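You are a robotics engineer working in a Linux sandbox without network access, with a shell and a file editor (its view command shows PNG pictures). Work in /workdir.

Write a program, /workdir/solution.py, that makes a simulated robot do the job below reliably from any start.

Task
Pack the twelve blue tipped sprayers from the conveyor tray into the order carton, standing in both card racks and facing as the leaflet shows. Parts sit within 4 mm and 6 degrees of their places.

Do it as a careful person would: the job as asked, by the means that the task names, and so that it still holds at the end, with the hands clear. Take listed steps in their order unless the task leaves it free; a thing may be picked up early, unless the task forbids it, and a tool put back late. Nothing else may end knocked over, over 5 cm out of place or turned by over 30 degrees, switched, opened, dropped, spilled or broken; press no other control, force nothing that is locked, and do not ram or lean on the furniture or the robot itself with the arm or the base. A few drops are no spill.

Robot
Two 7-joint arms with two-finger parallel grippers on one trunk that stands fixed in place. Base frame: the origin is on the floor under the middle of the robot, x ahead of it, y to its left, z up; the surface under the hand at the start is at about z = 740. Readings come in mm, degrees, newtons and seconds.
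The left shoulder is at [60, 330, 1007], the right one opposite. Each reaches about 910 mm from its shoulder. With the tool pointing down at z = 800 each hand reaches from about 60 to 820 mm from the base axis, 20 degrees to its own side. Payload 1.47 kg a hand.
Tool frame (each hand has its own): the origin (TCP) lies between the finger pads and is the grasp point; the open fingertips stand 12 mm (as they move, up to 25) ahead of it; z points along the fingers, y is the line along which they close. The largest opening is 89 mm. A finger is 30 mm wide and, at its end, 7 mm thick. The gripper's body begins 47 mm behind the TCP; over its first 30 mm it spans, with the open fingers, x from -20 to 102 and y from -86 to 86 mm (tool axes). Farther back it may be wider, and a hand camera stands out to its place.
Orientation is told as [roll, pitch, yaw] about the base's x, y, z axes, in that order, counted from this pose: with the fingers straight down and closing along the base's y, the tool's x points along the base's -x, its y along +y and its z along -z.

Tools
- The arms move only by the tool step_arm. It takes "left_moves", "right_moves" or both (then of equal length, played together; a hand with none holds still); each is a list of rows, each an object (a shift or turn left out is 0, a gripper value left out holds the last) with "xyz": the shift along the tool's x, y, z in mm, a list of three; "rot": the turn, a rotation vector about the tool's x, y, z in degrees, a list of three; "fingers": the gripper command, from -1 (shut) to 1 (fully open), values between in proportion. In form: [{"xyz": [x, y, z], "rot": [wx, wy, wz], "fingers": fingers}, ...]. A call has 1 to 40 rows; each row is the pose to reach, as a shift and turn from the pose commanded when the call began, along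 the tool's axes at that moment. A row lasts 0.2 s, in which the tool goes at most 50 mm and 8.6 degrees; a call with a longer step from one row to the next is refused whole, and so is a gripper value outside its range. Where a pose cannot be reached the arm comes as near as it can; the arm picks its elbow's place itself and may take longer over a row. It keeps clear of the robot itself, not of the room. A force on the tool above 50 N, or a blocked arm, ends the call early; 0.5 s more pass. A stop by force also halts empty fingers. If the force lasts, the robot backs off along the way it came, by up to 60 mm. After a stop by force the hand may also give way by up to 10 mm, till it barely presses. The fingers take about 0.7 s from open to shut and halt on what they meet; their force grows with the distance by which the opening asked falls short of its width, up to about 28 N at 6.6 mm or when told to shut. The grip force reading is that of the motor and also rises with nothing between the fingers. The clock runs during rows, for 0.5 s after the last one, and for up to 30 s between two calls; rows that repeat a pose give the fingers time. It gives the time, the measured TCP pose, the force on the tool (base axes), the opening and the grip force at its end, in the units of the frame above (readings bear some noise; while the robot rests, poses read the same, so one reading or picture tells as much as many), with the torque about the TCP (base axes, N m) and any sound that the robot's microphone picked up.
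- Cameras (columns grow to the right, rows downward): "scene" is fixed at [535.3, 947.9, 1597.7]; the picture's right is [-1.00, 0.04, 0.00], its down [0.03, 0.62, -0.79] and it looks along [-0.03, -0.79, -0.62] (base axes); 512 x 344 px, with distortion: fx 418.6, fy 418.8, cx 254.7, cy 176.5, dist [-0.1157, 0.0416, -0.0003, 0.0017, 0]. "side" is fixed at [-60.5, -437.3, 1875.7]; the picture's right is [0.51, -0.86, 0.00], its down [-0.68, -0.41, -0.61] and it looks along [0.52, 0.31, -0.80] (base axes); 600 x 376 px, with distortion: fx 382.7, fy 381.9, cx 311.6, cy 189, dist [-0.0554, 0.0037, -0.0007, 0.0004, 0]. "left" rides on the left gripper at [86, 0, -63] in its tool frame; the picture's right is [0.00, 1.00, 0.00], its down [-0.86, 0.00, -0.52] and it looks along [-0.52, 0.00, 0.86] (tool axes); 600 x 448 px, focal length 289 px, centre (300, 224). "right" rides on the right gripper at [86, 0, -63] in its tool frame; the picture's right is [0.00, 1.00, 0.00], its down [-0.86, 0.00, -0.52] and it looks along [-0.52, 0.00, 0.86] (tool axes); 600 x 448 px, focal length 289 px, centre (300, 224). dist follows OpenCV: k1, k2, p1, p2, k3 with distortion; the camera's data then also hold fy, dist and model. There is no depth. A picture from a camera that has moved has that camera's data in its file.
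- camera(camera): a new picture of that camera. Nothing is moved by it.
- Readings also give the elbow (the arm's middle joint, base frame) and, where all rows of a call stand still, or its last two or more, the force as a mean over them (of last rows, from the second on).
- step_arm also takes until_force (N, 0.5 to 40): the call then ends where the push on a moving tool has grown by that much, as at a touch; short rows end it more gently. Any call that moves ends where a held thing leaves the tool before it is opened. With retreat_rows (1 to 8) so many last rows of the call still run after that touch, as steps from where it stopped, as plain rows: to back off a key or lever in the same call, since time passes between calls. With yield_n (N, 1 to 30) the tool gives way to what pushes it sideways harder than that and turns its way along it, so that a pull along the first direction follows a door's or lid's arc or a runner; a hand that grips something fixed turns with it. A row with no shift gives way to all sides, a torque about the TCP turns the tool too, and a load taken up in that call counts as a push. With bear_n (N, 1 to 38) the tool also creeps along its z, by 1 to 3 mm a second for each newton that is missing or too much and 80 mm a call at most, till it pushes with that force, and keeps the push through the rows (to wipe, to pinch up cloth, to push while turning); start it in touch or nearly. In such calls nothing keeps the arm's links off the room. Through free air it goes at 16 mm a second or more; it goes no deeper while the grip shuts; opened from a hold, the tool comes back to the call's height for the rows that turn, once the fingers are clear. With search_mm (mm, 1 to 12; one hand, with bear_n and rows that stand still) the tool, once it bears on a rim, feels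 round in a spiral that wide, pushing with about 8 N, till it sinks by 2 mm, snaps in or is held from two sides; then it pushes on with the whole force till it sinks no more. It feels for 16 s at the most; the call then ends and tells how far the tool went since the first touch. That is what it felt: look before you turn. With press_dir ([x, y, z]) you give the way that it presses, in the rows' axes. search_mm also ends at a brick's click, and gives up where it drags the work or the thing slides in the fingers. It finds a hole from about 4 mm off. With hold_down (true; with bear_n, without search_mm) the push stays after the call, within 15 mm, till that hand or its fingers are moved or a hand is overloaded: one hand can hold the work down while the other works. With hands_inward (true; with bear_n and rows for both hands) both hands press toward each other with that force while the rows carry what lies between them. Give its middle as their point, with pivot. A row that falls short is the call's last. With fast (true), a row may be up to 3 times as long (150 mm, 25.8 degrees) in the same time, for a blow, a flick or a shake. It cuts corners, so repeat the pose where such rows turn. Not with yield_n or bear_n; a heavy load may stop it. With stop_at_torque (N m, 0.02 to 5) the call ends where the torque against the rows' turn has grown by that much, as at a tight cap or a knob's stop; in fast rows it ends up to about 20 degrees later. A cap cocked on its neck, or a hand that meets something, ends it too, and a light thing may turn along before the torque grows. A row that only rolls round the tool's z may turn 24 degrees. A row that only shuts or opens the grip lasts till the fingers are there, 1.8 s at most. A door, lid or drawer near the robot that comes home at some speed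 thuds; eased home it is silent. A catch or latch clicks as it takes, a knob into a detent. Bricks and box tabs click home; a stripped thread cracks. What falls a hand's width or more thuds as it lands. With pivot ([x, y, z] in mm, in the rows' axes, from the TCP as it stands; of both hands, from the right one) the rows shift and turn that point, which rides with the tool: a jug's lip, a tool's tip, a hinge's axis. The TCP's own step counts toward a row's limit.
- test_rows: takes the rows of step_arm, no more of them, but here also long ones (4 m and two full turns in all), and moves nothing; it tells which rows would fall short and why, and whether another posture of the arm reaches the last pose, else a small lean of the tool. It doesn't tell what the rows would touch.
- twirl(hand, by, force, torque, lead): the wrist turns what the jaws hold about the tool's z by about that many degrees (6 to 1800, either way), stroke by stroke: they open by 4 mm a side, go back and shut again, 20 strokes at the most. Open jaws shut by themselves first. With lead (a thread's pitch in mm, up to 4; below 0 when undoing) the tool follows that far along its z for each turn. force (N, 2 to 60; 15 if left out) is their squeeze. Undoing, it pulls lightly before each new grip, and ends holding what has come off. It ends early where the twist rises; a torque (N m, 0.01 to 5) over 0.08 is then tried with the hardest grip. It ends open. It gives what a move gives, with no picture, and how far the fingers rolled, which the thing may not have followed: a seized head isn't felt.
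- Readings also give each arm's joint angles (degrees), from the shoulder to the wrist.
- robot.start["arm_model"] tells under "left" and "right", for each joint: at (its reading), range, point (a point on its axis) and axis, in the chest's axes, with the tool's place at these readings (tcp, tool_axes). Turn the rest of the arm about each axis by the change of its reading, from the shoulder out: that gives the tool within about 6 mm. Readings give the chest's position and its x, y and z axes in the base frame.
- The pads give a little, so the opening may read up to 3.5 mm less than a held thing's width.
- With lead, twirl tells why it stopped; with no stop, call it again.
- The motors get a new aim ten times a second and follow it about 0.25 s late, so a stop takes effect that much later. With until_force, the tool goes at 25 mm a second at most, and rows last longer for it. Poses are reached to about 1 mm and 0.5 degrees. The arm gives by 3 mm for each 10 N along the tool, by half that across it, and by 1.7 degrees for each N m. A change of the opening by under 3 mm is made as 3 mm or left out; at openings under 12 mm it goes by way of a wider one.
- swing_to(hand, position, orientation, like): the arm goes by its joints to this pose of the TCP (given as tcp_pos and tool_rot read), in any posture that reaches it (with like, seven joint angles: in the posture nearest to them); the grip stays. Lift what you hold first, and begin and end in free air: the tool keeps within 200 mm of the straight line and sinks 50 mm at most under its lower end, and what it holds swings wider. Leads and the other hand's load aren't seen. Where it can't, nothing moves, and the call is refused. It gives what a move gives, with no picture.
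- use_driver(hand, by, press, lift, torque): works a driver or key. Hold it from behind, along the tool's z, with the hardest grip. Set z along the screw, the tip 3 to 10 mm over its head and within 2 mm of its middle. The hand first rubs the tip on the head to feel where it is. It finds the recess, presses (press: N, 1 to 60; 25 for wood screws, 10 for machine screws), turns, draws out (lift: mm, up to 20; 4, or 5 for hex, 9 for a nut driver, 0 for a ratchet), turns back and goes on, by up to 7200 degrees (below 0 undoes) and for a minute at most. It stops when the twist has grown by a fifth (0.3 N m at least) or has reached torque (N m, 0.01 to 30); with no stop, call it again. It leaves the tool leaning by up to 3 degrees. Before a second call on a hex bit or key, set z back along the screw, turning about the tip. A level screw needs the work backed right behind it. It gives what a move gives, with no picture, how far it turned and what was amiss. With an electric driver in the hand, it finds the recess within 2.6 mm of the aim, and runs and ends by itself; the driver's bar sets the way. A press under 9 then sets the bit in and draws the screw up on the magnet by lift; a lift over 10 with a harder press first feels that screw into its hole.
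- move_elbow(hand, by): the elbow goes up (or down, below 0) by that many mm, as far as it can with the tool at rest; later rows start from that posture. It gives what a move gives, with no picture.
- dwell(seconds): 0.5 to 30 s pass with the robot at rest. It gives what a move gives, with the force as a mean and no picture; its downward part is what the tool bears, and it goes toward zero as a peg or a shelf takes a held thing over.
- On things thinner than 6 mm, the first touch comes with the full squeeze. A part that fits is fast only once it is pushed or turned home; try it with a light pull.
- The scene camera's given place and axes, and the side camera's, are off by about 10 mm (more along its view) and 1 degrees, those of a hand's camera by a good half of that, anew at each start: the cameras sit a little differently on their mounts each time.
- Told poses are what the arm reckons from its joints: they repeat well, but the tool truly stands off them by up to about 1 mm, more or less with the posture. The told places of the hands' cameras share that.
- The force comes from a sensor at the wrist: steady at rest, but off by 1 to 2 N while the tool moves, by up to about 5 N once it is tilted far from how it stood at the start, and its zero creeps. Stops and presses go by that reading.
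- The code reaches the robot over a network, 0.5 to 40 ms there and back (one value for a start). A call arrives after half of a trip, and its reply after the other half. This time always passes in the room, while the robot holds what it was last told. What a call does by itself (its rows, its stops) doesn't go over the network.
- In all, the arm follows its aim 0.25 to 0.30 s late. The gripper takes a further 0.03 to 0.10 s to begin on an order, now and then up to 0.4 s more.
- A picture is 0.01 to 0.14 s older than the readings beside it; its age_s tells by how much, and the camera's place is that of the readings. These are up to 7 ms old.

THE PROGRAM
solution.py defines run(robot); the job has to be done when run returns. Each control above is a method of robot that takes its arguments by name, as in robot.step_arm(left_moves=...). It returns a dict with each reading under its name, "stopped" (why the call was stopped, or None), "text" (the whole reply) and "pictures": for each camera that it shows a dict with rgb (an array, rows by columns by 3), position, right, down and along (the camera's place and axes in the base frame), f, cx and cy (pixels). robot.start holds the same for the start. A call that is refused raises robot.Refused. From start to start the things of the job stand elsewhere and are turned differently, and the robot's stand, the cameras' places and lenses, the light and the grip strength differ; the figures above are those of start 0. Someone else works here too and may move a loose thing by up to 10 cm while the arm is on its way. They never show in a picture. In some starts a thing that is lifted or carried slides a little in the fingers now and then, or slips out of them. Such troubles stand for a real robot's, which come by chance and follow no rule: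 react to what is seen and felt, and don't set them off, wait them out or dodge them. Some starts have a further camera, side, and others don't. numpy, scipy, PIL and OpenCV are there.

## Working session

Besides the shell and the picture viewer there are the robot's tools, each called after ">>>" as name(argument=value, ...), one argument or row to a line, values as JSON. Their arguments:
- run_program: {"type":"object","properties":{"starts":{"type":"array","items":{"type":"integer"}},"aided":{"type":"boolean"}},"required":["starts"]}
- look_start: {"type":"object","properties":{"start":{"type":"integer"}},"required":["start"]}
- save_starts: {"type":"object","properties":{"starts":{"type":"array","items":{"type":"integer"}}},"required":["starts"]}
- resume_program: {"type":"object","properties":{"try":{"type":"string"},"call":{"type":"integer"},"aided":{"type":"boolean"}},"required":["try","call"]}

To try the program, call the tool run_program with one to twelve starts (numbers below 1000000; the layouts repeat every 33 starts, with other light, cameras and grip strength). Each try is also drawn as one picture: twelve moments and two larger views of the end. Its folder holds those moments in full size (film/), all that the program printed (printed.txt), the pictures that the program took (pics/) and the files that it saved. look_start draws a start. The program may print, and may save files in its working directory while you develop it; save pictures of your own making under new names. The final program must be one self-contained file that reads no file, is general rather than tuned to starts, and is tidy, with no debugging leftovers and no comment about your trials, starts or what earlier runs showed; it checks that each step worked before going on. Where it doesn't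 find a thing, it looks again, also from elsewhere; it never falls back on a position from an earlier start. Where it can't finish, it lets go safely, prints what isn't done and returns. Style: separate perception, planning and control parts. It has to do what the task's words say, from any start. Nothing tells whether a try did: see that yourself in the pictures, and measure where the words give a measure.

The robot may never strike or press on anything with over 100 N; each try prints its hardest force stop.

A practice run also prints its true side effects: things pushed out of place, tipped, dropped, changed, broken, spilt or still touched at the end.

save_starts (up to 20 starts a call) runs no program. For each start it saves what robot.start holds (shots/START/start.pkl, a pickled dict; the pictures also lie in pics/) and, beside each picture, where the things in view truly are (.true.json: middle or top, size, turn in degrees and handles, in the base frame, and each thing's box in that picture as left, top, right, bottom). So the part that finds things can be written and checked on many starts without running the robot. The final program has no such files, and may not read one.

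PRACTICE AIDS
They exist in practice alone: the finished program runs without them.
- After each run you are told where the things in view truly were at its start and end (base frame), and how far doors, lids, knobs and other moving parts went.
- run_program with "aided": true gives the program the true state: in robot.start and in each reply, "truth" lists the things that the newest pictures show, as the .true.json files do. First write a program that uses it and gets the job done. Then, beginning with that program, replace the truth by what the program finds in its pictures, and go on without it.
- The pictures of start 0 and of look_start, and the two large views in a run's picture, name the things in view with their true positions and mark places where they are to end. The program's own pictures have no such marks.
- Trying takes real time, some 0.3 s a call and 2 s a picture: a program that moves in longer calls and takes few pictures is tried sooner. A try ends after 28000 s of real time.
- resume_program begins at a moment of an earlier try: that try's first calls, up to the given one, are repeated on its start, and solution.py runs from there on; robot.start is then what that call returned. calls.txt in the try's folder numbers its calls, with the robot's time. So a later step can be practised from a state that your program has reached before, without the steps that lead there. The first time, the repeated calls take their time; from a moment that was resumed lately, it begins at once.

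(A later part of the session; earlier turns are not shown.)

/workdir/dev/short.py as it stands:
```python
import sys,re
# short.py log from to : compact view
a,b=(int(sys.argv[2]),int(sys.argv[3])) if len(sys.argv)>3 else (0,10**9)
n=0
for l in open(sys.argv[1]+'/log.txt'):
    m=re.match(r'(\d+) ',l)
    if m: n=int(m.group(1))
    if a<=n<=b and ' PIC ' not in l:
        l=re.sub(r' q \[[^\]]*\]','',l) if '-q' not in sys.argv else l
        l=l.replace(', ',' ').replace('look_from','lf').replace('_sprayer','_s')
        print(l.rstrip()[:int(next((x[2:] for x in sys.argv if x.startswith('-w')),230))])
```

```bash
cd /workdir && ls runs/032_start18 && cat dev/s.sh dev/t_show.py; grep -n -E "XD|find_any|plan_righting|TROUBLE|fit_carton|fit_held_rack" runs/032_start18/log.txt | cut -c1-260 | head -80
```

```text
calls.txt
film
film.png
log.txt
pics
pictruth.jsonl
printed.txt
solution.py
#!/bin/bash
r=$1; shift
python dev/short.py runs/$r "$@" | grep -v -E "^        \[" | sed 's/stopped in row/sr/; s/(left hand)//; s/(right hand)//; s/; ~ the tool got//'
import sys; sys.path[:0]=['.','dev']
from core import *; from data import *; import draw
D={d['n']:d for d in index(sys.argv[1])}
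ims=[]
for n in sys.argv[4:]:
    im=draw.overlay(picture(D[int(n)]['file'])['rgb'],[],float(sys.argv[3]));cv2.putText(im,n,(5,20),0,.7,(255,255,0),2);ims.append(im)
draw.save(ims,int(sys.argv[2]))
26:    > fit_carton 0.0s [634.6 -149.6 746.0 | 0.0 0.0 0.1][('right flap', [635.0, -253.0, 890.0]), ('left flap', [635.0, -47.0, 890.0])]
43:XD drop 0 at y -156
44:TROUBLE Dropped test ['lower', 'pack_rack']
62:    > find_any_racks 1.5s [600.5 -325.0 813.7 | -0.1 -0.0 -3.1] err [-0.5  0.  -0.3] yaw -0.1 tilt 0.1/0; [672.8 -611.4 814.3 | 0.9 0.1 12.8] err [-0.2 -0.4  0.3] yaw -0.2 tilt 0.9/0
66:    > fit_carton 0.0s [635.0 -149.4 746.0 | 0.0 0.0 0.1][('right flap', [635.0, -253.0, 890.0])]
70:    > fit_carton 0.0s [634.8 -149.6 746.0 | 0.0 0.0 0.1][('right flap', [635.0, -253.0, 890.0]), ('near flap', [469.0, -150.0, 885.0])]
74:    > fit_carton 0.0s [634.1 -149.9 746.0 | 0.0 0.0 0.1][('near flap', [469.0, -150.0, 885.0]), ('left flap', [635.0, -47.0, 890.0])]
92:XD drop 0 at y -56
93:TROUBLE Dropped test ['lower', 'pack_rack']
109:    > find_any_racks 1.1s [672.8 -611.5 814.0 | 1.1 -0.0 12.8] err [-0.2 -0.4  0. ] yaw -0.2 tilt 1.1/0; [643.9 -169.3 894.8 | -64.5 10.5 -16.7] err [-0.8 -1.5  0.6] yaw -16.7 tilt 65.0/59
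111:    > plan_righting 0.6s [-0.0 -27.0 35.7 | -0.0 -75.0 90.0] [656.8 -151.7 933.8 | 10.7 -10.3 71.4] [634.1 -367.5 872.2 | -0.0 -43.0 90.0]
149:    > find_any_racks 1.7s [634.5 -403.4 814.1 | -0.7 0.0 0.2] err [-0.5 -0.4  0.1] yaw 0.2 tilt 0.7/0; [673.0 -611.4 814.0 | 1.1 -0.1 12.8] err [-0.1 -0.3 -0. ] yaw -0.2 tilt 1.1/0
153:    > fit_carton 0.0s None[('right flap', [638.0, -257.0, 899.0]), ('near flap', [470.0, -158.0, 903.0])]
156:    > fit_carton 0.0s None[('near flap', [470.0, -158.0, 903.0]), ('right flap', [638.0, -257.0, 899.0])]
159:    > fit_carton 0.0s None[('near flap', [470.0, -158.0, 903.0]), ('left flap', [633.0, -51.0, 898.0])]
177:    > fit_held_rack 0.0s [634.5 -181.5 984.6 | 0.2 0.1 0.2] err [-0.6  0.5 -0.4] yaw 0.2 tilt 0.2/0 vs expected [0.3 0.1 0.2 | 0.4 0.1 0.1]
188:    > fit_held_rack 0.1s None
192:TROUBLE Trouble a rack does not go down to the carton's floor ['lower_rack', 'lower', 'pack_rack']
215:    > find_any_racks 1.9s [634.5 -403.3 814.0 | -0.3 -0.0 0.1] err [-0.5 -0.4 -0. ] yaw 0.1 tilt 0.3/0; [673.0 -611.6 814.0 | 1.0 -0.0 12.8] err [-0.  -0.5  0. ] yaw -0.2 tilt 1.0/0
219:    > fit_carton 0.0s None[('right flap', [638.0, -252.0, 900.0]), ('near flap', [471.0, -151.0, 902.0])]
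222:    > fit_carton 0.0s None[('near flap', [471.0, -151.0, 902.0]), ('right flap', [638.0, -252.0, 900.0])]
225:    > fit_carton 0.0s None[('near flap', [471.0, -151.0, 902.0]), ('right flap', [638.0, -252.0, 900.0])]
243:    > fit_held_rack 0.0s [635.1 -181.3 983.1 | -0.1 0.2 0.2] err [0.1 0.7 0.1] yaw 0.2 tilt 0.2/0 vs expected [0.3 -0.2 0.1 | 0.1 0.0 0.1]
250:    > fit_held_rack 0.1s None
254:TROUBLE Trouble a rack does not go down to the carton's floor ['lower_rack', 'lower', 'pack_rack']
276:    > find_any_racks 2.1s [634.9 -403.3 813.9 | -0.6 0.0 0.1] err [-0.1 -0.3 -0.1] yaw 0.1 tilt 0.6/0; [672.9 -611.5 813.7 | 1.2 -0.1 12.8] err [-0.1 -0.4 -0.3] yaw -0.2 tilt 1.2/0
280:    > fit_carton 0.0s None[('right flap', [636.0, -254.0, 898.0]), ('near flap', [470.0, -151.0, 901.0])]
283:    > fit_carton 0.0s None[('near flap', [470.0, -151.0, 901.0]), ('right flap', [636.0, -254.0, 898.0])]
286:    > fit_carton 0.0s None[('near flap', [470.0, -151.0, 901.0]), ('left flap', [636.0, -48.0, 898.0])]
304:    > fit_held_rack 0.0s [634.1 -181.0 984.3 | 0.6 -0.1 0.3] err [0.1 0.  0.3] yaw 0.3 tilt 0.6/0 vs expected [0.3 -0.1 0.4 | 0.5 0.0 0.1]
311:    > fit_held_rack 0.1s None
316:TROUBLE Trouble a rack does not go down to the carton's floor ['lower_rack', 'lower', 'pack_rack']
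337:    > find_any_racks 1.9s [634.7 -402.7 814.1 | -0.6 0.0 0.1] err [-0.3  0.3  0.1] yaw 0.1 tilt 0.6/0; [672.8 -611.2 814.2 | 1.1 0.0 12.8] err [-0.2 -0.1  0.2] yaw -0.2 tilt 1.1/0
342:    > fit_carton 0.0s None[('right flap', [637.0, -253.0, 898.0])]
346:    > fit_carton 0.0s None[('near flap', [470.0, -151.0, 901.0]), ('right flap', [637.0, -253.0, 898.0])]
350:    > fit_carton 0.0s None[('near flap', [470.0, -151.0, 901.0]), ('left flap', [636.0, -47.0, 898.0])]
368:    > fit_held_rack 0.0s [634.4 -180.4 984.4 | 0.6 -0.2 0.0] err [-0.6  0.7  0.4] yaw 0.0 tilt 0.6/0 vs expected [0.3 0.3 -0.2 | 0.5 0.0 0.1]
375:    > fit_held_rack 0.1s None
381:TROUBLE Trouble a rack does not go down to the carton's floor ['lower_rack', 'lower', 'pack_rack']
402:    > find_any_racks 1.8s [635.2 -403.5 814.0 | -0.5 -0.0 0.0] err [ 0.2 -0.5 -0. ] yaw 0.0 tilt 0.5/0; [672.9 -611.4 814.0 | 0.9 -0.0 12.8] err [-0.1 -0.4  0. ] yaw -0.2 tilt 0.9/0
406:    > fit_carton 0.0s None[('right flap', [638.0, -253.0, 898.0]), ('near flap', [471.0, -151.0, 901.0])]
409:    > fit_carton 0.0s None[('near flap', [471.0, -151.0, 901.0]), ('right flap', [638.0, -253.0, 898.0])]
412:    > fit_carton 0.0s None[('near flap', [471.0, -151.0, 901.0]), ('right flap', [638.0, -253.0, 898.0])]
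430:    > fit_held_rack 0.0s [635.0 -181.2 983.4 | 0.3 0.0 0.1] err [-0.   0.9  0.4] yaw 0.1 tilt 0.3/0 vs expected [0.3 0.3 -0.5 | 0.5 0.0 0.1]
437:    > fit_held_rack 0.1s None
441:TROUBLE Trouble a rack does not go down to the carton's floor ['lower_rack', 'lower', 'pack_rack']
465:    > find_any_racks 1.6s [635.2 -404.0 814.2 | -0.2 0.0 0.1] err [ 0.2 -0.   0.2] yaw 0.1 tilt 0.2/0; [672.8 -611.4 814.2 | 0.8 0.1 12.8] err [-0.2 -0.3  0.2] yaw -0.2 tilt 0.8/0
470:    > fit_carton 0.0s None[('right flap', [637.0, -254.0, 898.0])]
473:    > fit_carton 0.0s None[('near flap', [470.0, -151.0, 901.0]), ('right flap', [637.0, -254.0, 898.0])]
476:    > fit_carton 0.0s None[('near flap', [470.0, -151.0, 901.0]), ('right flap', [637.0, -254.0, 898.0])]
494:    > fit_held_rack 0.0s [635.0 -180.9 983.6 | 0.2 0.2 0.2] err [ 0.   0.1 -0.4] yaw 0.2 tilt 0.2/0 vs expected [0.3 0.5 0.2 | 0.3 0.0 0.1]
501:    > fit_held_rack 0.1s None
505:TROUBLE Trouble a rack does not go down to the carton's floor ['lower_rack', 'lower', 'pack_rack']
528:    > find_any_racks 1.8s [635.7 -404.1 814.1 | -0.1 0.0 0.1] err [-0.3 -0.1  0.1] yaw 0.1 tilt 0.1/0; [672.9 -611.4 814.0 | 1.2 -0.0 12.8] err [-0.2 -0.3  0. ] yaw -0.2 tilt 1.2/0
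532:    > fit_carton 0.0s None[('right flap', [637.0, -253.0, 898.0]), ('near flap', [471.0, -151.0, 901.0])]
535:    > fit_carton 0.0s None[('near flap', [471.0, -151.0, 901.0]), ('right flap', [637.0, -253.0, 898.0])]
538:    > fit_carton 0.0s None[('near flap', [471.0, -151.0, 901.0]), ('left flap', [637.0, -47.0, 898.0])]
556:    > fit_held_rack 0.0s [634.2 -180.7 984.1 | 0.3 0.1 0.2] err [-0.8  0.3  0.1] yaw 0.2 tilt 0.3/0 vs expected [0.3 0.3 -0.4 | 0.4 0.0 0.1]
563:    > fit_held_rack 0.1s None
567:TROUBLE Trouble a rack does not go down to the carton's floor ['lower_rack', 'lower', 'pack_rack']
587:    > find_any_racks 2.0s [635.0 -403.9 813.9 | 0.1 -0.0 -0.3] err [-0.   0.1 -0.1] yaw -0.3 tilt 0.1/0; [673.0 -611.3 814.0 | 1.0 -0.0 12.8] err [-0.  -0.2  0. ] yaw -0.2 tilt 1.0/0
591:    > fit_carton 0.0s None[('right flap', [637.0, -253.0, 898.0]), ('near flap', [470.0, -151.0, 901.0])]
594:    > fit_carton 0.0s None[('near flap', [470.0, -151.0, 901.0]), ('right flap', [637.0, -253.0, 898.0])]
597:    > fit_carton 0.0s None[('near flap', [470.0, -151.0, 901.0]), ('left flap', [636.0, -47.0, 898.0])]
615:    > fit_held_rack 0.0s [634.6 -180.5 984.1 | 0.1 0.2 0.3] err [-0.4  0.6  0.1] yaw 0.3 tilt 0.1/0 vs expected [0.3 0.5 0.4 | 0.2 0.0 0.1]
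622:    > fit_held_rack 0.1s None
627:TROUBLE Trouble a rack does not go down to the carton's floor ['lower_rack', 'lower', 'pack_rack']
635:XD result False [] [634.1 -149.9 746.0 | 0.0 0.0 0.1]
```

```bash
cd /workdir && grep -n -E "XD|find_any|plan_righting|TROUBLE" runs/032_start7/log.txt | cut -c1-260 | head -60
```

```text
43:XD drop 0 at y -58
44:TROUBLE Dropped test ['lower', 'pack_rack']
59:    > find_any_racks 1.3s [612.4 -185.4 813.6 | 0.0 0.0 -0.0] err [ 1.4 -0.4 -0.4] yaw -0.0 tilt 0.1/0
72:    > find_any_racks 4.3s [612.2 -185.4 813.5 | 0.0 0.1 -0.0] err [ 1.2 -0.4 -0.5] yaw -0.0 tilt 0.1/0
86:    > find_any_racks 6.6s [612.3 -185.5 813.6 | 0.1 0.1 -0.0] err [ 1.3 -0.5 -0.4] yaw -0.0 tilt 0.1/0; [532.5 7.9 792.2 | -99.4 0.2 0.8] err [-0.4 -2.  -0. ] yaw -1.2 tilt 99.4/92
88:    > plan_righting 0.4s [0.0 -27.0 32.3 | -180.0 75.0 90.0] [532.1 44.2 813.5 | -0.2 5.6 -89.2] [535.5 -339.3 869.4 | -0.0 73.0 -90.0]
102:TROUBLE Trouble a tumbled rack is caught ['pull_free', 'stand_rack_up', 'sort_out_racks', 'pack_rack']
118:    > find_any_racks 1.0s [612.1 -185.7 813.8 | 0.2 -0.0 -0.0] err [ 1.1 -0.7 -0.2] yaw -0.0 tilt 0.2/0
133:    > find_any_racks 3.8s [612.1 -185.6 813.7 | 0.0 0.0 -0.0] err [ 1.1 -0.6 -0.3] yaw -0.0 tilt 0.0/0
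146:    > find_any_racks 5.8s [612.2 -185.6 813.7 | 0.0 0.0 -0.0] err [ 1.2 -0.6 -0.3] yaw -0.0 tilt 0.0/0; [531.5 9.2 792.5 | -97.7 0.3 -0.4] err [-0.5 -1.8  0.2] yaw -0.4 tilt 97.7/90
148:    > plan_righting 0.4s [0.0 -27.0 32.3 | -180.0 75.0 90.0] [531.9 44.8 814.9 | -0.3 7.3 -90.4] [535.5 -339.3 869.4 | -0.0 73.0 -90.0]
164:TROUBLE Trouble a tumbled rack is caught ['pull_free', 'stand_rack_up', 'sort_out_racks', 'pack_rack']
180:    > find_any_racks 1.2s [612.1 -185.7 813.8 | 0.0 0.0 -0.0] err [ 1.1 -0.7 -0.2] yaw -0.0 tilt 0.0/0
194:    > find_any_racks 4.3s [612.3 -185.6 813.8 | -0.2 0.0 -0.0] err [ 1.3 -0.7 -0.2] yaw -0.0 tilt 0.2/0
207:    > find_any_racks 6.6s [612.5 -185.7 813.7 | 0.1 0.1 -0.0] err [ 1.5 -0.7 -0.3] yaw -0.0 tilt 0.1/0; [531.4 11.7 792.8 | -97.9 0.0 -0.7] err [-0.7 -1.3  0.5] yaw 0.3 tilt 97.9/90
209:    > plan_righting 0.4s [0.0 -27.0 32.3 | -180.0 75.0 90.0] [531.9 47.4 815.1 | -0.0 7.1 -90.7] [535.5 -339.3 869.4 | -0.0 73.0 -90.0]
225:TROUBLE Trouble a tumbled rack is caught ['pull_free', 'stand_rack_up', 'sort_out_racks', 'pack_rack']
241:    > find_any_racks 1.0s [612.1 -185.5 813.7 | 0.0 0.1 -0.0] err [ 1.1 -0.5 -0.3] yaw -0.0 tilt 0.1/0
254:    > find_any_racks 4.0s [612.4 -185.4 813.9 | -0.2 0.0 -0.0] err [ 1.4 -0.5 -0.1] yaw -0.0 tilt 0.2/0
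267:    > find_any_racks 6.3s [612.2 -185.5 813.7 | -0.0 0.1 -0.0] err [ 1.2 -0.5 -0.3] yaw -0.0 tilt 0.1/0; [532.0 15.7 792.9 | -97.7 0.5 -1.2] err [-0.1 -1.2  0.6] yaw -0.2 tilt 97.7/90
269:    > plan_righting 0.4s [0.0 -27.0 32.3 | -180.0 75.0 90.0] [532.9 51.4 815.4 | -0.5 7.3 -91.2] [535.5 -339.3 869.4 | -0.0 73.0 -90.0]
285:TROUBLE Trouble a tumbled rack is caught ['pull_free', 'stand_rack_up', 'sort_out_racks', 'pack_rack']
301:    > find_any_racks 1.1s [612.1 -185.7 813.9 | -0.1 0.0 -0.0] err [ 1.1 -0.7 -0.1] yaw -0.0 tilt 0.1/0
314:    > find_any_racks 3.8s [612.4 -185.6 813.7 | -0.3 0.0 -0.0] err [ 1.4 -0.6 -0.3] yaw -0.0 tilt 0.3/0
327:    > find_any_racks 5.8s [612.2 -185.6 813.7 | 0.0 0.0 -0.0] err [ 1.2 -0.6 -0.3] yaw -0.0 tilt 0.1/0
362:XD drop 0 at y -66
363:TROUBLE Dropped test ['lower', 'pack_rack']
378:    > find_any_racks 0.8s [557.3 -156.9 880.6 | 55.5 -6.2 -8.6] err [1.2 0.1 0.8] yaw -8.6 tilt 55.8/54
392:    > find_any_racks 2.5s [557.5 -156.6 880.4 | 56.7 -6.3 -8.7] err [1.4 0.5 0.7] yaw -8.7 tilt 56.9/54
405:    > find_any_racks 3.3s [557.4 -156.7 880.6 | 55.4 -6.2 -8.6] err [1.3 0.3 0.8] yaw -8.6 tilt 55.7/54
407:    > plan_righting 1.5s [0.0 18.0 40.7 | 0.0 30.0 90.0] [549.9 -179.1 918.3 | -6.9 -25.3 84.3] [534.5 -300.8 854.7 | 0.0 30.0 90.0]
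437:    > find_any_racks 0.9s [535.4 -318.7 813.5 | 0.0 0.0 -0.4] err [ 1.4 -0.7 -0.5] yaw -0.4 tilt 0.0/0
451:    > find_any_racks 3.2s [535.1 -318.6 813.6 | 0.1 0.1 -0.4] err [ 1.1 -0.6 -0.4] yaw -0.4 tilt 0.1/0
464:    > find_any_racks 5.5s [535.1 -318.7 813.6 | -0.0 0.1 -0.3] err [ 1.1 -0.7 -0.4] yaw -0.3 tilt 0.1/0
519:TROUBLE Trouble a rack does not go down to the carton's floor ['lower_rack', 'lower', 'pack_rack']
541:    > find_any_racks 1.4s [536.8 -318.6 813.8 | -0.1 0.1 -0.2] err [ 1.8 -0.6 -0.2] yaw -0.2 tilt 0.2/0
554:    > find_any_racks 3.9s [536.1 -318.6 814.0 | 0.1 0.1 -0.3] err [ 1.1 -0.6 -0. ] yaw -0.3 tilt 0.1/0
567:    > find_any_racks 6.0s [536.4 -318.6 813.7 | 0.1 0.0 -0.3] err [ 1.4 -0.6 -0.3] yaw -0.3 tilt 0.1/0
618:TROUBLE Trouble a rack does not go down to the carton's floor ['lower_rack', 'lower', 'pack_rack']
638:    > find_any_racks 1.2s [537.5 -318.7 813.4 | -0.0 0.0 -0.6] err [ 1.5  0.3 -0.6] yaw -0.6 tilt 0.1/0
651:    > find_any_racks 3.2s [537.1 -318.8 813.8 | -0.0 0.1 -0.6] err [ 1.   0.2 -0.2] yaw -0.6 tilt 0.1/0
664:    > find_any_racks 4.7s [537.3 -318.9 813.9 | -0.0 0.1 -0.6] err [ 1.3  0.1 -0.1] yaw -0.6 tilt 0.1/0
714:TROUBLE Trouble a rack does not go down to the carton's floor ['lower_rack', 'lower', 'pack_rack']
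736:    > find_any_racks 1.1s [538.3 -319.1 813.6 | -0.2 0.1 -0.3] err [ 1.3 -0.2 -0.4] yaw -0.3 tilt 0.2/0
749:    > find_any_racks 3.3s [537.9 -319.1 813.7 | -0.1 0.0 -0.3] err [ 0.9 -0.1 -0.3] yaw -0.3 tilt 0.1/0
763:    > find_any_racks 5.3s [537.9 -319.2 813.7 | 0.1 0.0 -0.3] err [ 0.9 -0.2 -0.3] yaw -0.3 tilt 0.1/0
811:TROUBLE Trouble a rack does not go down to the carton's floor ['lower_rack', 'lower', 'pack_rack']
819:XD result False [] [534.9 0.2 746.0 | 0.0 0.0 -0.2]
```

```bash
cd /workdir && sed -n 109,136p runs/032_start18/log.txt | cut -c1-330; echo; sed -n 86,103p runs/032_start7/log.txt | cut -c1-330
```

```text
    > find_any_racks 1.1s [672.8 -611.5 814.0 | 1.1 -0.0 12.8] err [-0.2 -0.4  0. ] yaw -0.2 tilt 1.1/0; [643.9 -169.3 894.8 | -64.5 10.5 -16.7] err [-0.8 -1.5  0.6] yaw -16.7 tilt 65.0/59
83 t112 r go_home<search_racks<sort_out_racks 0 [440.2, -470.0, 1100.4] [0.0, 24.8, -90.1] F [0.3, 0.4, 0.2] op 12.9 q [-26, -5, -7, 101, 20, 97, -122]
    > plan_righting 0.6s [-0.0 -27.0 35.7 | -0.0 -75.0 90.0] [656.8 -151.7 933.8 | 10.7 -10.3 71.4] [634.1 -367.5 872.2 | -0.0 -43.0 90.0]
84 t116 r move<stand_rack_up<sort_out_racks 13 [662.2, -161.8, 1012.1] [-10.8, 10.5, -108.6] F [0.1, 0.5, -0.5] op 36.0 q [4, 37, 11, 58, 8, 89, -60]
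85 t118 r touch<feel<stand_rack_up 9 [662.4, -161.3, 982.6] [-10.8, 10.5, -108.6] F [0.0, 0.6, 0.3] op 36.0 q [4, 37, 11, 64, 8, 84, -61]
86 t122 r touch<feel<stand_rack_up 13 [657.4, -150.5, 933.6] [-10.8, 10.5, -108.6] F [0.1, -0.1, -0.6] op 36.0 q [4, 36, 11, 73, 8, 76, -62]
87 t123 r set_fingers<seize<stand_rack_up 1 [657.5, -150.4, 933.7] [-10.6, 10.5, -108.4] F [-0.1, 0.2, -0.5] op 4.1 q [4, 36, 11, 73, 8, 75, -62]
88 t125 r touch<feel<pull_free 7 [662.6, -135.8, 941.5] [-11.3, 9.6, -109.5] F [-4.3, -2.9, 0.3] op 4.4 q [6, 39, 11, 67, 8, 79, -59]
      aim-err [-1.3 -0.4  0.1  0.2 -0.4  0.6]
89 t127 r touch<feel<pull_free 7 [668.3, -120.0, 948.4] [-11.6, 8.9, -109.8] F [-5.7, -4.8, -0.7] op 6.1 q [8, 42, 11, 60, 7, 82, -56]
90 t129 r touch<feel<pull_free 7 [670.0, -115.0, 968.2] [-11.0, 11.3, -108.3] F [-3.4, -1.4, -2.9] op 4.8 q [7, 41, 12, 59, 8, 83, -58]
      aim-err [ 0.8 -0.5  1.6  0.2  0.5 -0.3]
91 t130 r touch<pull_free<stand_rack_up 15 [668.1, -114.4, 962.6] [-11.1, 10.3, -108.8] F [-2.5, -0.1, -1.0] op 4.1 q [8, 41, 11, 60, 7, 83, -57] stopped in row 4 (right hand): TOUCH; ~ the tool got
92 t132 r touch<feel<pull_free 10 [658.9, -150.7, 953.8] [-10.8, 10.8, -108.4] F [0.9, 0.9, -0.9] op 4.1 q [4, 36, 11, 70, 8, 78, -61]
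      aim-err [ 0.4  0.9 -0.3  0.1  0.2 -0.2]
93 t134 r touch<feel<pull_free 6 [657.8, -150.6, 973.4] [-10.4, 10.5, -108.2] F [-0.1, 0.3, -0.6] op 4.1 q [4, 36, 11, 68, 8, 81, -61]
94 t136 r touch<feel<pull_free 7 [657.5, -150.8, 994.0] [-10.4, 10.6, -108.2] F [0.5, 0.7, -0.9] op 4.1 q [4, 36, 11, 64, 8, 84, -60]
95 t138 r touch<feel<pull_free 7 [657.6, -150.9, 1018.6] [-10.7, 10.5, -108.5] F [0.4, 0.6, -1.0] op 4.1 q [4, 37, 12, 58, 8, 89, -59]
96 t140 r touch<feel<pull_free 9 [657.6, -150.8, 1053.4] [-10.7, 10.3, -108.6] F [-0.1, 0.0, -0.7] op 4.1 q [5, 39, 12, 48, 7, 97, -57]
97 t144 r move<stand_rack_up<sort_out_racks 16 [634.3, -367.2, 932.2] [-0.2, 43.1, -90.0] F [0.2, 0.2, -0.3] op 4.1 q [-30, 33, 14, 86, 34, 79, -118]
98 t148 r touch<feel<stand_rack_up 16 [634.8, -366.7, 870.6] [0.0, 43.1, -89.9] F [-0.6, 0.1, 0.6] op 4.1 q [-29, 37, 14, 89, 34, 73, -122] stopped in row 15 (right hand): TOUCH; ~ the tool got
99 t149 r touch<feel<stand_rack_up 4 [634.9, -366.7, 870.6] [0.0, 43.1, -89.9] F [-0.1, -0.1, 0.5] op 4.1 q [-29, 37, 14, 89, 34, 73, -122] stopped in row 3 (right hand): TOUCH; ~ the tool got
100 t150 r set_fingers<release_rack<stand_rack_up 1 [634.8, -366.9, 870.8] [0.0, 43.1, -89.9] F [-0.4, -0.4, 0.6] op 36.0 q [-29, 37, 14, 89, 34, 73, -122]
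101 t152 r move<back_off<release_rack 7 [635.1, -397.5, 903.3] [0.0, 43.1, -89.9] F [0.1, 0.4, 0.2] op 36.0 q [-32, 37, 14, 84, 33, 79, -121]
102 t153 r move<rise<release_rack 6 [635.0, -397.8, 1039.8] [0.0, 43.1, -89.8] F [-0.1, 0.1, 0.3] op 36.0 q [-32, 32, 15, 70, 33, 94, -111]
103 t155 r go_home<stand_rack_up<sort_out_racks 0 [439.6, -469.9, 1100.1] [0.0, 25.0, -90.3] F [0.6, 0.0, -0.1] op 36.0 q [-24, -5, -9, 101, 20, 97, -122]
104 t159 r move<look_from<search_racks 19 [562.9, 111.5, 1070.2] [0.2, 31.9, -179.7] F [0.9, -0.2, 0.4] op 36.0 q [-85, -38, 113, 82, 17, 55, 34]
      aim-err [-1.1 -0.4 -0.5 -0.  -0.1 -0.2]

    > find_any_racks 6.6s [612.3 -185.5 813.6 | 0.1 0.1 -0.0] err [ 1.3 -0.5 -0.4] yaw -0.0 tilt 0.1/0; [532.5 7.9 792.2 | -99.4 0.2 0.8] err [-0.4 -2.  -0. ] yaw -1.2 tilt 99.4/92
73 t105 r go_home<search_racks<sort_out_racks 0 [440.6, -469.2, 1100.4] [0.2, 24.8, -90.0] F [0.3, 0.3, 0.0] op 13.0 q [-16, -5, -16, 101, 20, 96, -122]
    > plan_righting 0.4s [0.0 -27.0 32.3 | -180.0 75.0 90.0] [532.1 44.2 813.5 | -0.2 5.6 -89.2] [535.5 -339.3 869.4 | -0.0 73.0 -90.0]
74 t112 r move<stand_rack_up<sort_out_racks 30 [529.9, 39.5, 894.0] [0.4, -5.8, 90.8] F [-0.1, 0.3, 0.3] op 36.0 q [-95, -47, 113, 92, 51, 72, 97]
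      aim-err [-0.1  1.2 -0.6 -0.1 -0.1  0. ]
75 t114 r touch<feel<stand_rack_up 9 [530.4, 39.6, 863.5] [0.4, -5.8, 90.8] F [0.1, 0.3, 0.2] op 36.0 q [-95, -49, 114, 94, 54, 69, 95]
      aim-err [-0.1  0.9 -0.3 -0.1 -0.1  0. ]
76 t117 r touch<feel<stand_rack_up 13 [530.7, 44.7, 813.1] [0.4, -5.8, 90.8] F [0.0, 0.5, 0.3] op 36.0 q [-97, -54, 118, 94, 58, 65, 93]
77 t118 r set_fingers<seize<stand_rack_up 1 [531.2, 44.5, 813.3] [0.2, -5.8, 91.0] F [1.6, 0.1, 0.2] op 4.0 q [-97, -54, 118, 94, 58, 65, 93]
78 t120 r touch<feel<pull_free 6 [531.6, 43.9, 833.2] [0.1, -5.9, 90.9] F [3.6, 1.0, -2.3] op 4.0 q [-96, -52, 117, 94, 56, 66, 94]
79 t122 r touch<pull_free<stand_rack_up 7 [531.3, 45.0, 813.6] [0.2, -5.8, 91.0] F [2.6, 0.3, 0.8] op 4.0 q [-97, -53, 119, 94, 58, 64, 94]
80 t123 r touch<feel<pull_free 4 [531.1, 52.9, 816.0] [0.2, -5.8, 91.3] F [2.7, -0.7, -1.8] op 4.0 q [-97, -54, 119, 93, 58, 65, 94]
81 t125 r touch<pull_free<stand_rack_up 4 [531.9, 46.3, 814.8] [0.2, -5.7, 90.3] F [4.7, 2.4, 0.2] op 4.0 q [-97, -54, 118, 94, 58, 65, 94]
      aim-err [-1.1 -0.4 -0.9  0.1 -0.   0.3]
82 t126 r set_fingers<pull_free<stand_rack_up 1 [532.0, 45.9, 814.7] [0.2, -5.7, 90.4] F [0.5, 0.6, 0.2] op 36.0 q [-97, -54, 118, 94, 58, 65, 94]
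83 t128 r move<back_off<pull_free 7 [531.1, 40.5, 863.0] [0.2, -5.7, 90.4] F [0.3, 0.4, -0.1] op 36.0 q [-95, -50, 114, 94, 54, 69, 96]
TROUBLE Trouble a tumbled rack is caught ['pull_free', 'stand_rack_up', 'sort_out_racks', 'pack_rack']
84 t131 r move<rise<after_rack_trouble 11 [531.2, 41.0, 1039.4] [0.2, -5.7, 90.4] F [0.3, 0.2, 0.3] op 36.0 q [-99, -41, 107, 74, 45, 90, 104]
```

```bash
cd /workdir && grep -n -E "XD|find_any|plan_righting|TROUBLE" runs/032_start1/log.txt | cut -c1-260 | head -30
```

```text
44:XD drop 0 at y -132
45:TROUBLE Dropped test ['lower', 'pack_rack']
61:    > find_any_racks 1.4s [559.9 -444.4 814.1 | 0.5 0.0 -18.6] err [-1.1 -0.4  0.1] yaw 0.4 tilt 0.5/0; [619.2 -205.4 786.9 | 97.3 -0.1 6.3] err [-0.3  1.5  0.5] yaw 0.3 tilt 97.3/90
102:XD drop 0 at y -186
103:TROUBLE Dropped test ['lower', 'pack_rack']
119:    > find_any_racks 1.0s [598.5 -207.9 908.2 | -0.1 0.0 -10.4] err [-0.5 -0.9  0.2] yaw -0.4 tilt 0.1/0
132:    > find_any_racks 3.0s [598.5 -207.9 908.2 | -0.2 0.0 -10.4] err [-0.5 -0.9  0.2] yaw -0.4 tilt 0.2/0
145:    > find_any_racks 3.7s [598.5 -207.9 908.2 | -0.0 0.0 -10.4] err [-0.5 -0.9  0.2] yaw -0.4 tilt 0.1/0
147:    > plan_righting 1.7s [0.0 0.0 44.0 | 0.0 0.0 90.0] [598.5 -207.9 952.2 | 0.0 0.0 79.6] [584.6 -260.2 858.0 | 0.0 0.0 90.0]
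159:TROUBLE Trouble the right arm did not get where it should ['move', 'stand_rack_up', 'sort_out_racks', 'pack_rack']
181:    > find_any_racks 0.7s [614.9 -187.7 787.9 | 97.8 -0.1 -2.4] err [-0.9  1.3  1.6] yaw 50.6 tilt 97.8/90; [584.7 -350.8 787.3 | 96.9 0.4 -3.9] err [-0.9  1.1  0.9] yaw 15.1 tilt 96.9/90
183:    > plan_righting 0.3s [0.0 27.0 35.7 | 0.0 75.0 90.0] [613.3 -226.7 809.8 | -0.1 -22.8 87.6] [584.6 -572.5 872.2 | 0.0 43.0 90.0]
215:    > find_any_racks 0.9s [583.5 -546.5 814.0 | 0.7 0.0 -0.2] err [-1.5 -0.4 -0. ] yaw -0.2 tilt 0.7/0; [584.9 -352.1 788.6 | 96.7 1.0 -3.5] err [-0.8 -0.1  2.2] yaw 15.5 tilt 96.7/90
277:TROUBLE Trouble no rack was found on the table ['pack_rack']
292:    > find_any_racks 1.2s [585.3 48.6 820.1 | -0.4 0.1 -0.3] err [-0.7 -0.5  0.1] yaw -0.3 tilt 0.4/0; [584.8 -351.7 788.8 | 96.7 0.9 -3.6] err [-0.9  0.2  2.4] yaw 15.4 tilt 96.7/90
294:    > plan_righting 1.4s [0.0 27.0 37.3 | -0.0 60.0 90.0] [582.6 -391.9 811.3 | 1.1 -36.7 85.7] [584.1 -296.2 867.4 | 0.0 44.0 90.0]
323:    > find_any_racks 1.8s [585.2 48.7 820.3 | -0.4 0.0 -0.3] err [-0.8 -0.3  0.3] yaw -0.3 tilt 0.4/0; [583.7 -303.5 814.1 | -0.3 0.0 -0.2] err [-1.3 -0.5  0.1] yaw -0.2 tilt 0.3/0
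353:XD drop 1 at y -170
354:TROUBLE Dropped test ['lower', 'pack_rack']
369:    > find_any_racks 1.7s [585.4 48.5 820.0 | -0.5 0.0 -0.3] err [-0.6 -0.5  0. ] yaw -0.3 tilt 0.5/0; [582.8 -167.2 814.2 | -0.1 0.0 -0.3] err [-1.2 -0.2  0.2] yaw -0.3 tilt 0.1/0
440:TROUBLE Trouble a rack could not be gripped ['take_rack', 'pack_rack']
455:    > find_any_racks 1.6s [585.2 48.5 820.2 | -0.5 0.0 -0.3] err [-0.8 -0.5  0.2] yaw -0.3 tilt 0.5/0; [582.7 -167.2 814.0 | -0.2 0.0 -0.3] err [-1.3 -0.2  0. ] yaw -0.3 tilt 0.2/0
525:TROUBLE Trouble a rack could not be gripped ['take_rack', 'pack_rack']
543:    > find_any_racks 1.4s [585.3 48.6 820.1 | -0.3 0.0 -0.3] err [-0.7 -0.4  0.1] yaw -0.3 tilt 0.3/0; [582.8 -167.2 814.3 | -0.3 0.0 -0.4] err [-1.3 -0.2  0.3] yaw -0.4 tilt 0.4/0
613:TROUBLE Trouble a rack could not be gripped ['take_rack', 'pack_rack']
629:    > find_any_racks 1.7s [585.2 48.5 820.1 | -0.4 0.0 -0.3] err [-0.8 -0.5  0.1] yaw -0.3 tilt 0.4/0; [582.7 -167.2 814.1 | -0.2 -0.0 -0.3] err [-1.3 -0.2  0.1] yaw -0.3 tilt 0.2/0
700:TROUBLE Trouble a rack could not be gripped ['take_rack', 'pack_rack']
715:    > find_any_racks 1.9s [585.3 48.6 820.0 | -0.4 0.0 -0.3] err [-0.7 -0.5  0. ] yaw -0.3 tilt 0.4/0; [582.8 -167.2 814.2 | -0.2 0.0 -0.4] err [-1.2 -0.2  0.2] yaw -0.4 tilt 0.2/0
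785:TROUBLE Trouble a rack could not be gripped ['take_rack', 'pack_rack']
801:    > find_any_racks 1.8s [585.3 48.5 819.9 | -0.6 0.1 -0.3] err [-0.7 -0.6 -0.1] yaw -0.3 tilt 0.6/0; [582.7 -167.2 814.3 | -0.3 0.0 -0.4] err [-1.3 -0.2  0.3] yaw -0.4 tilt 0.3/0
```

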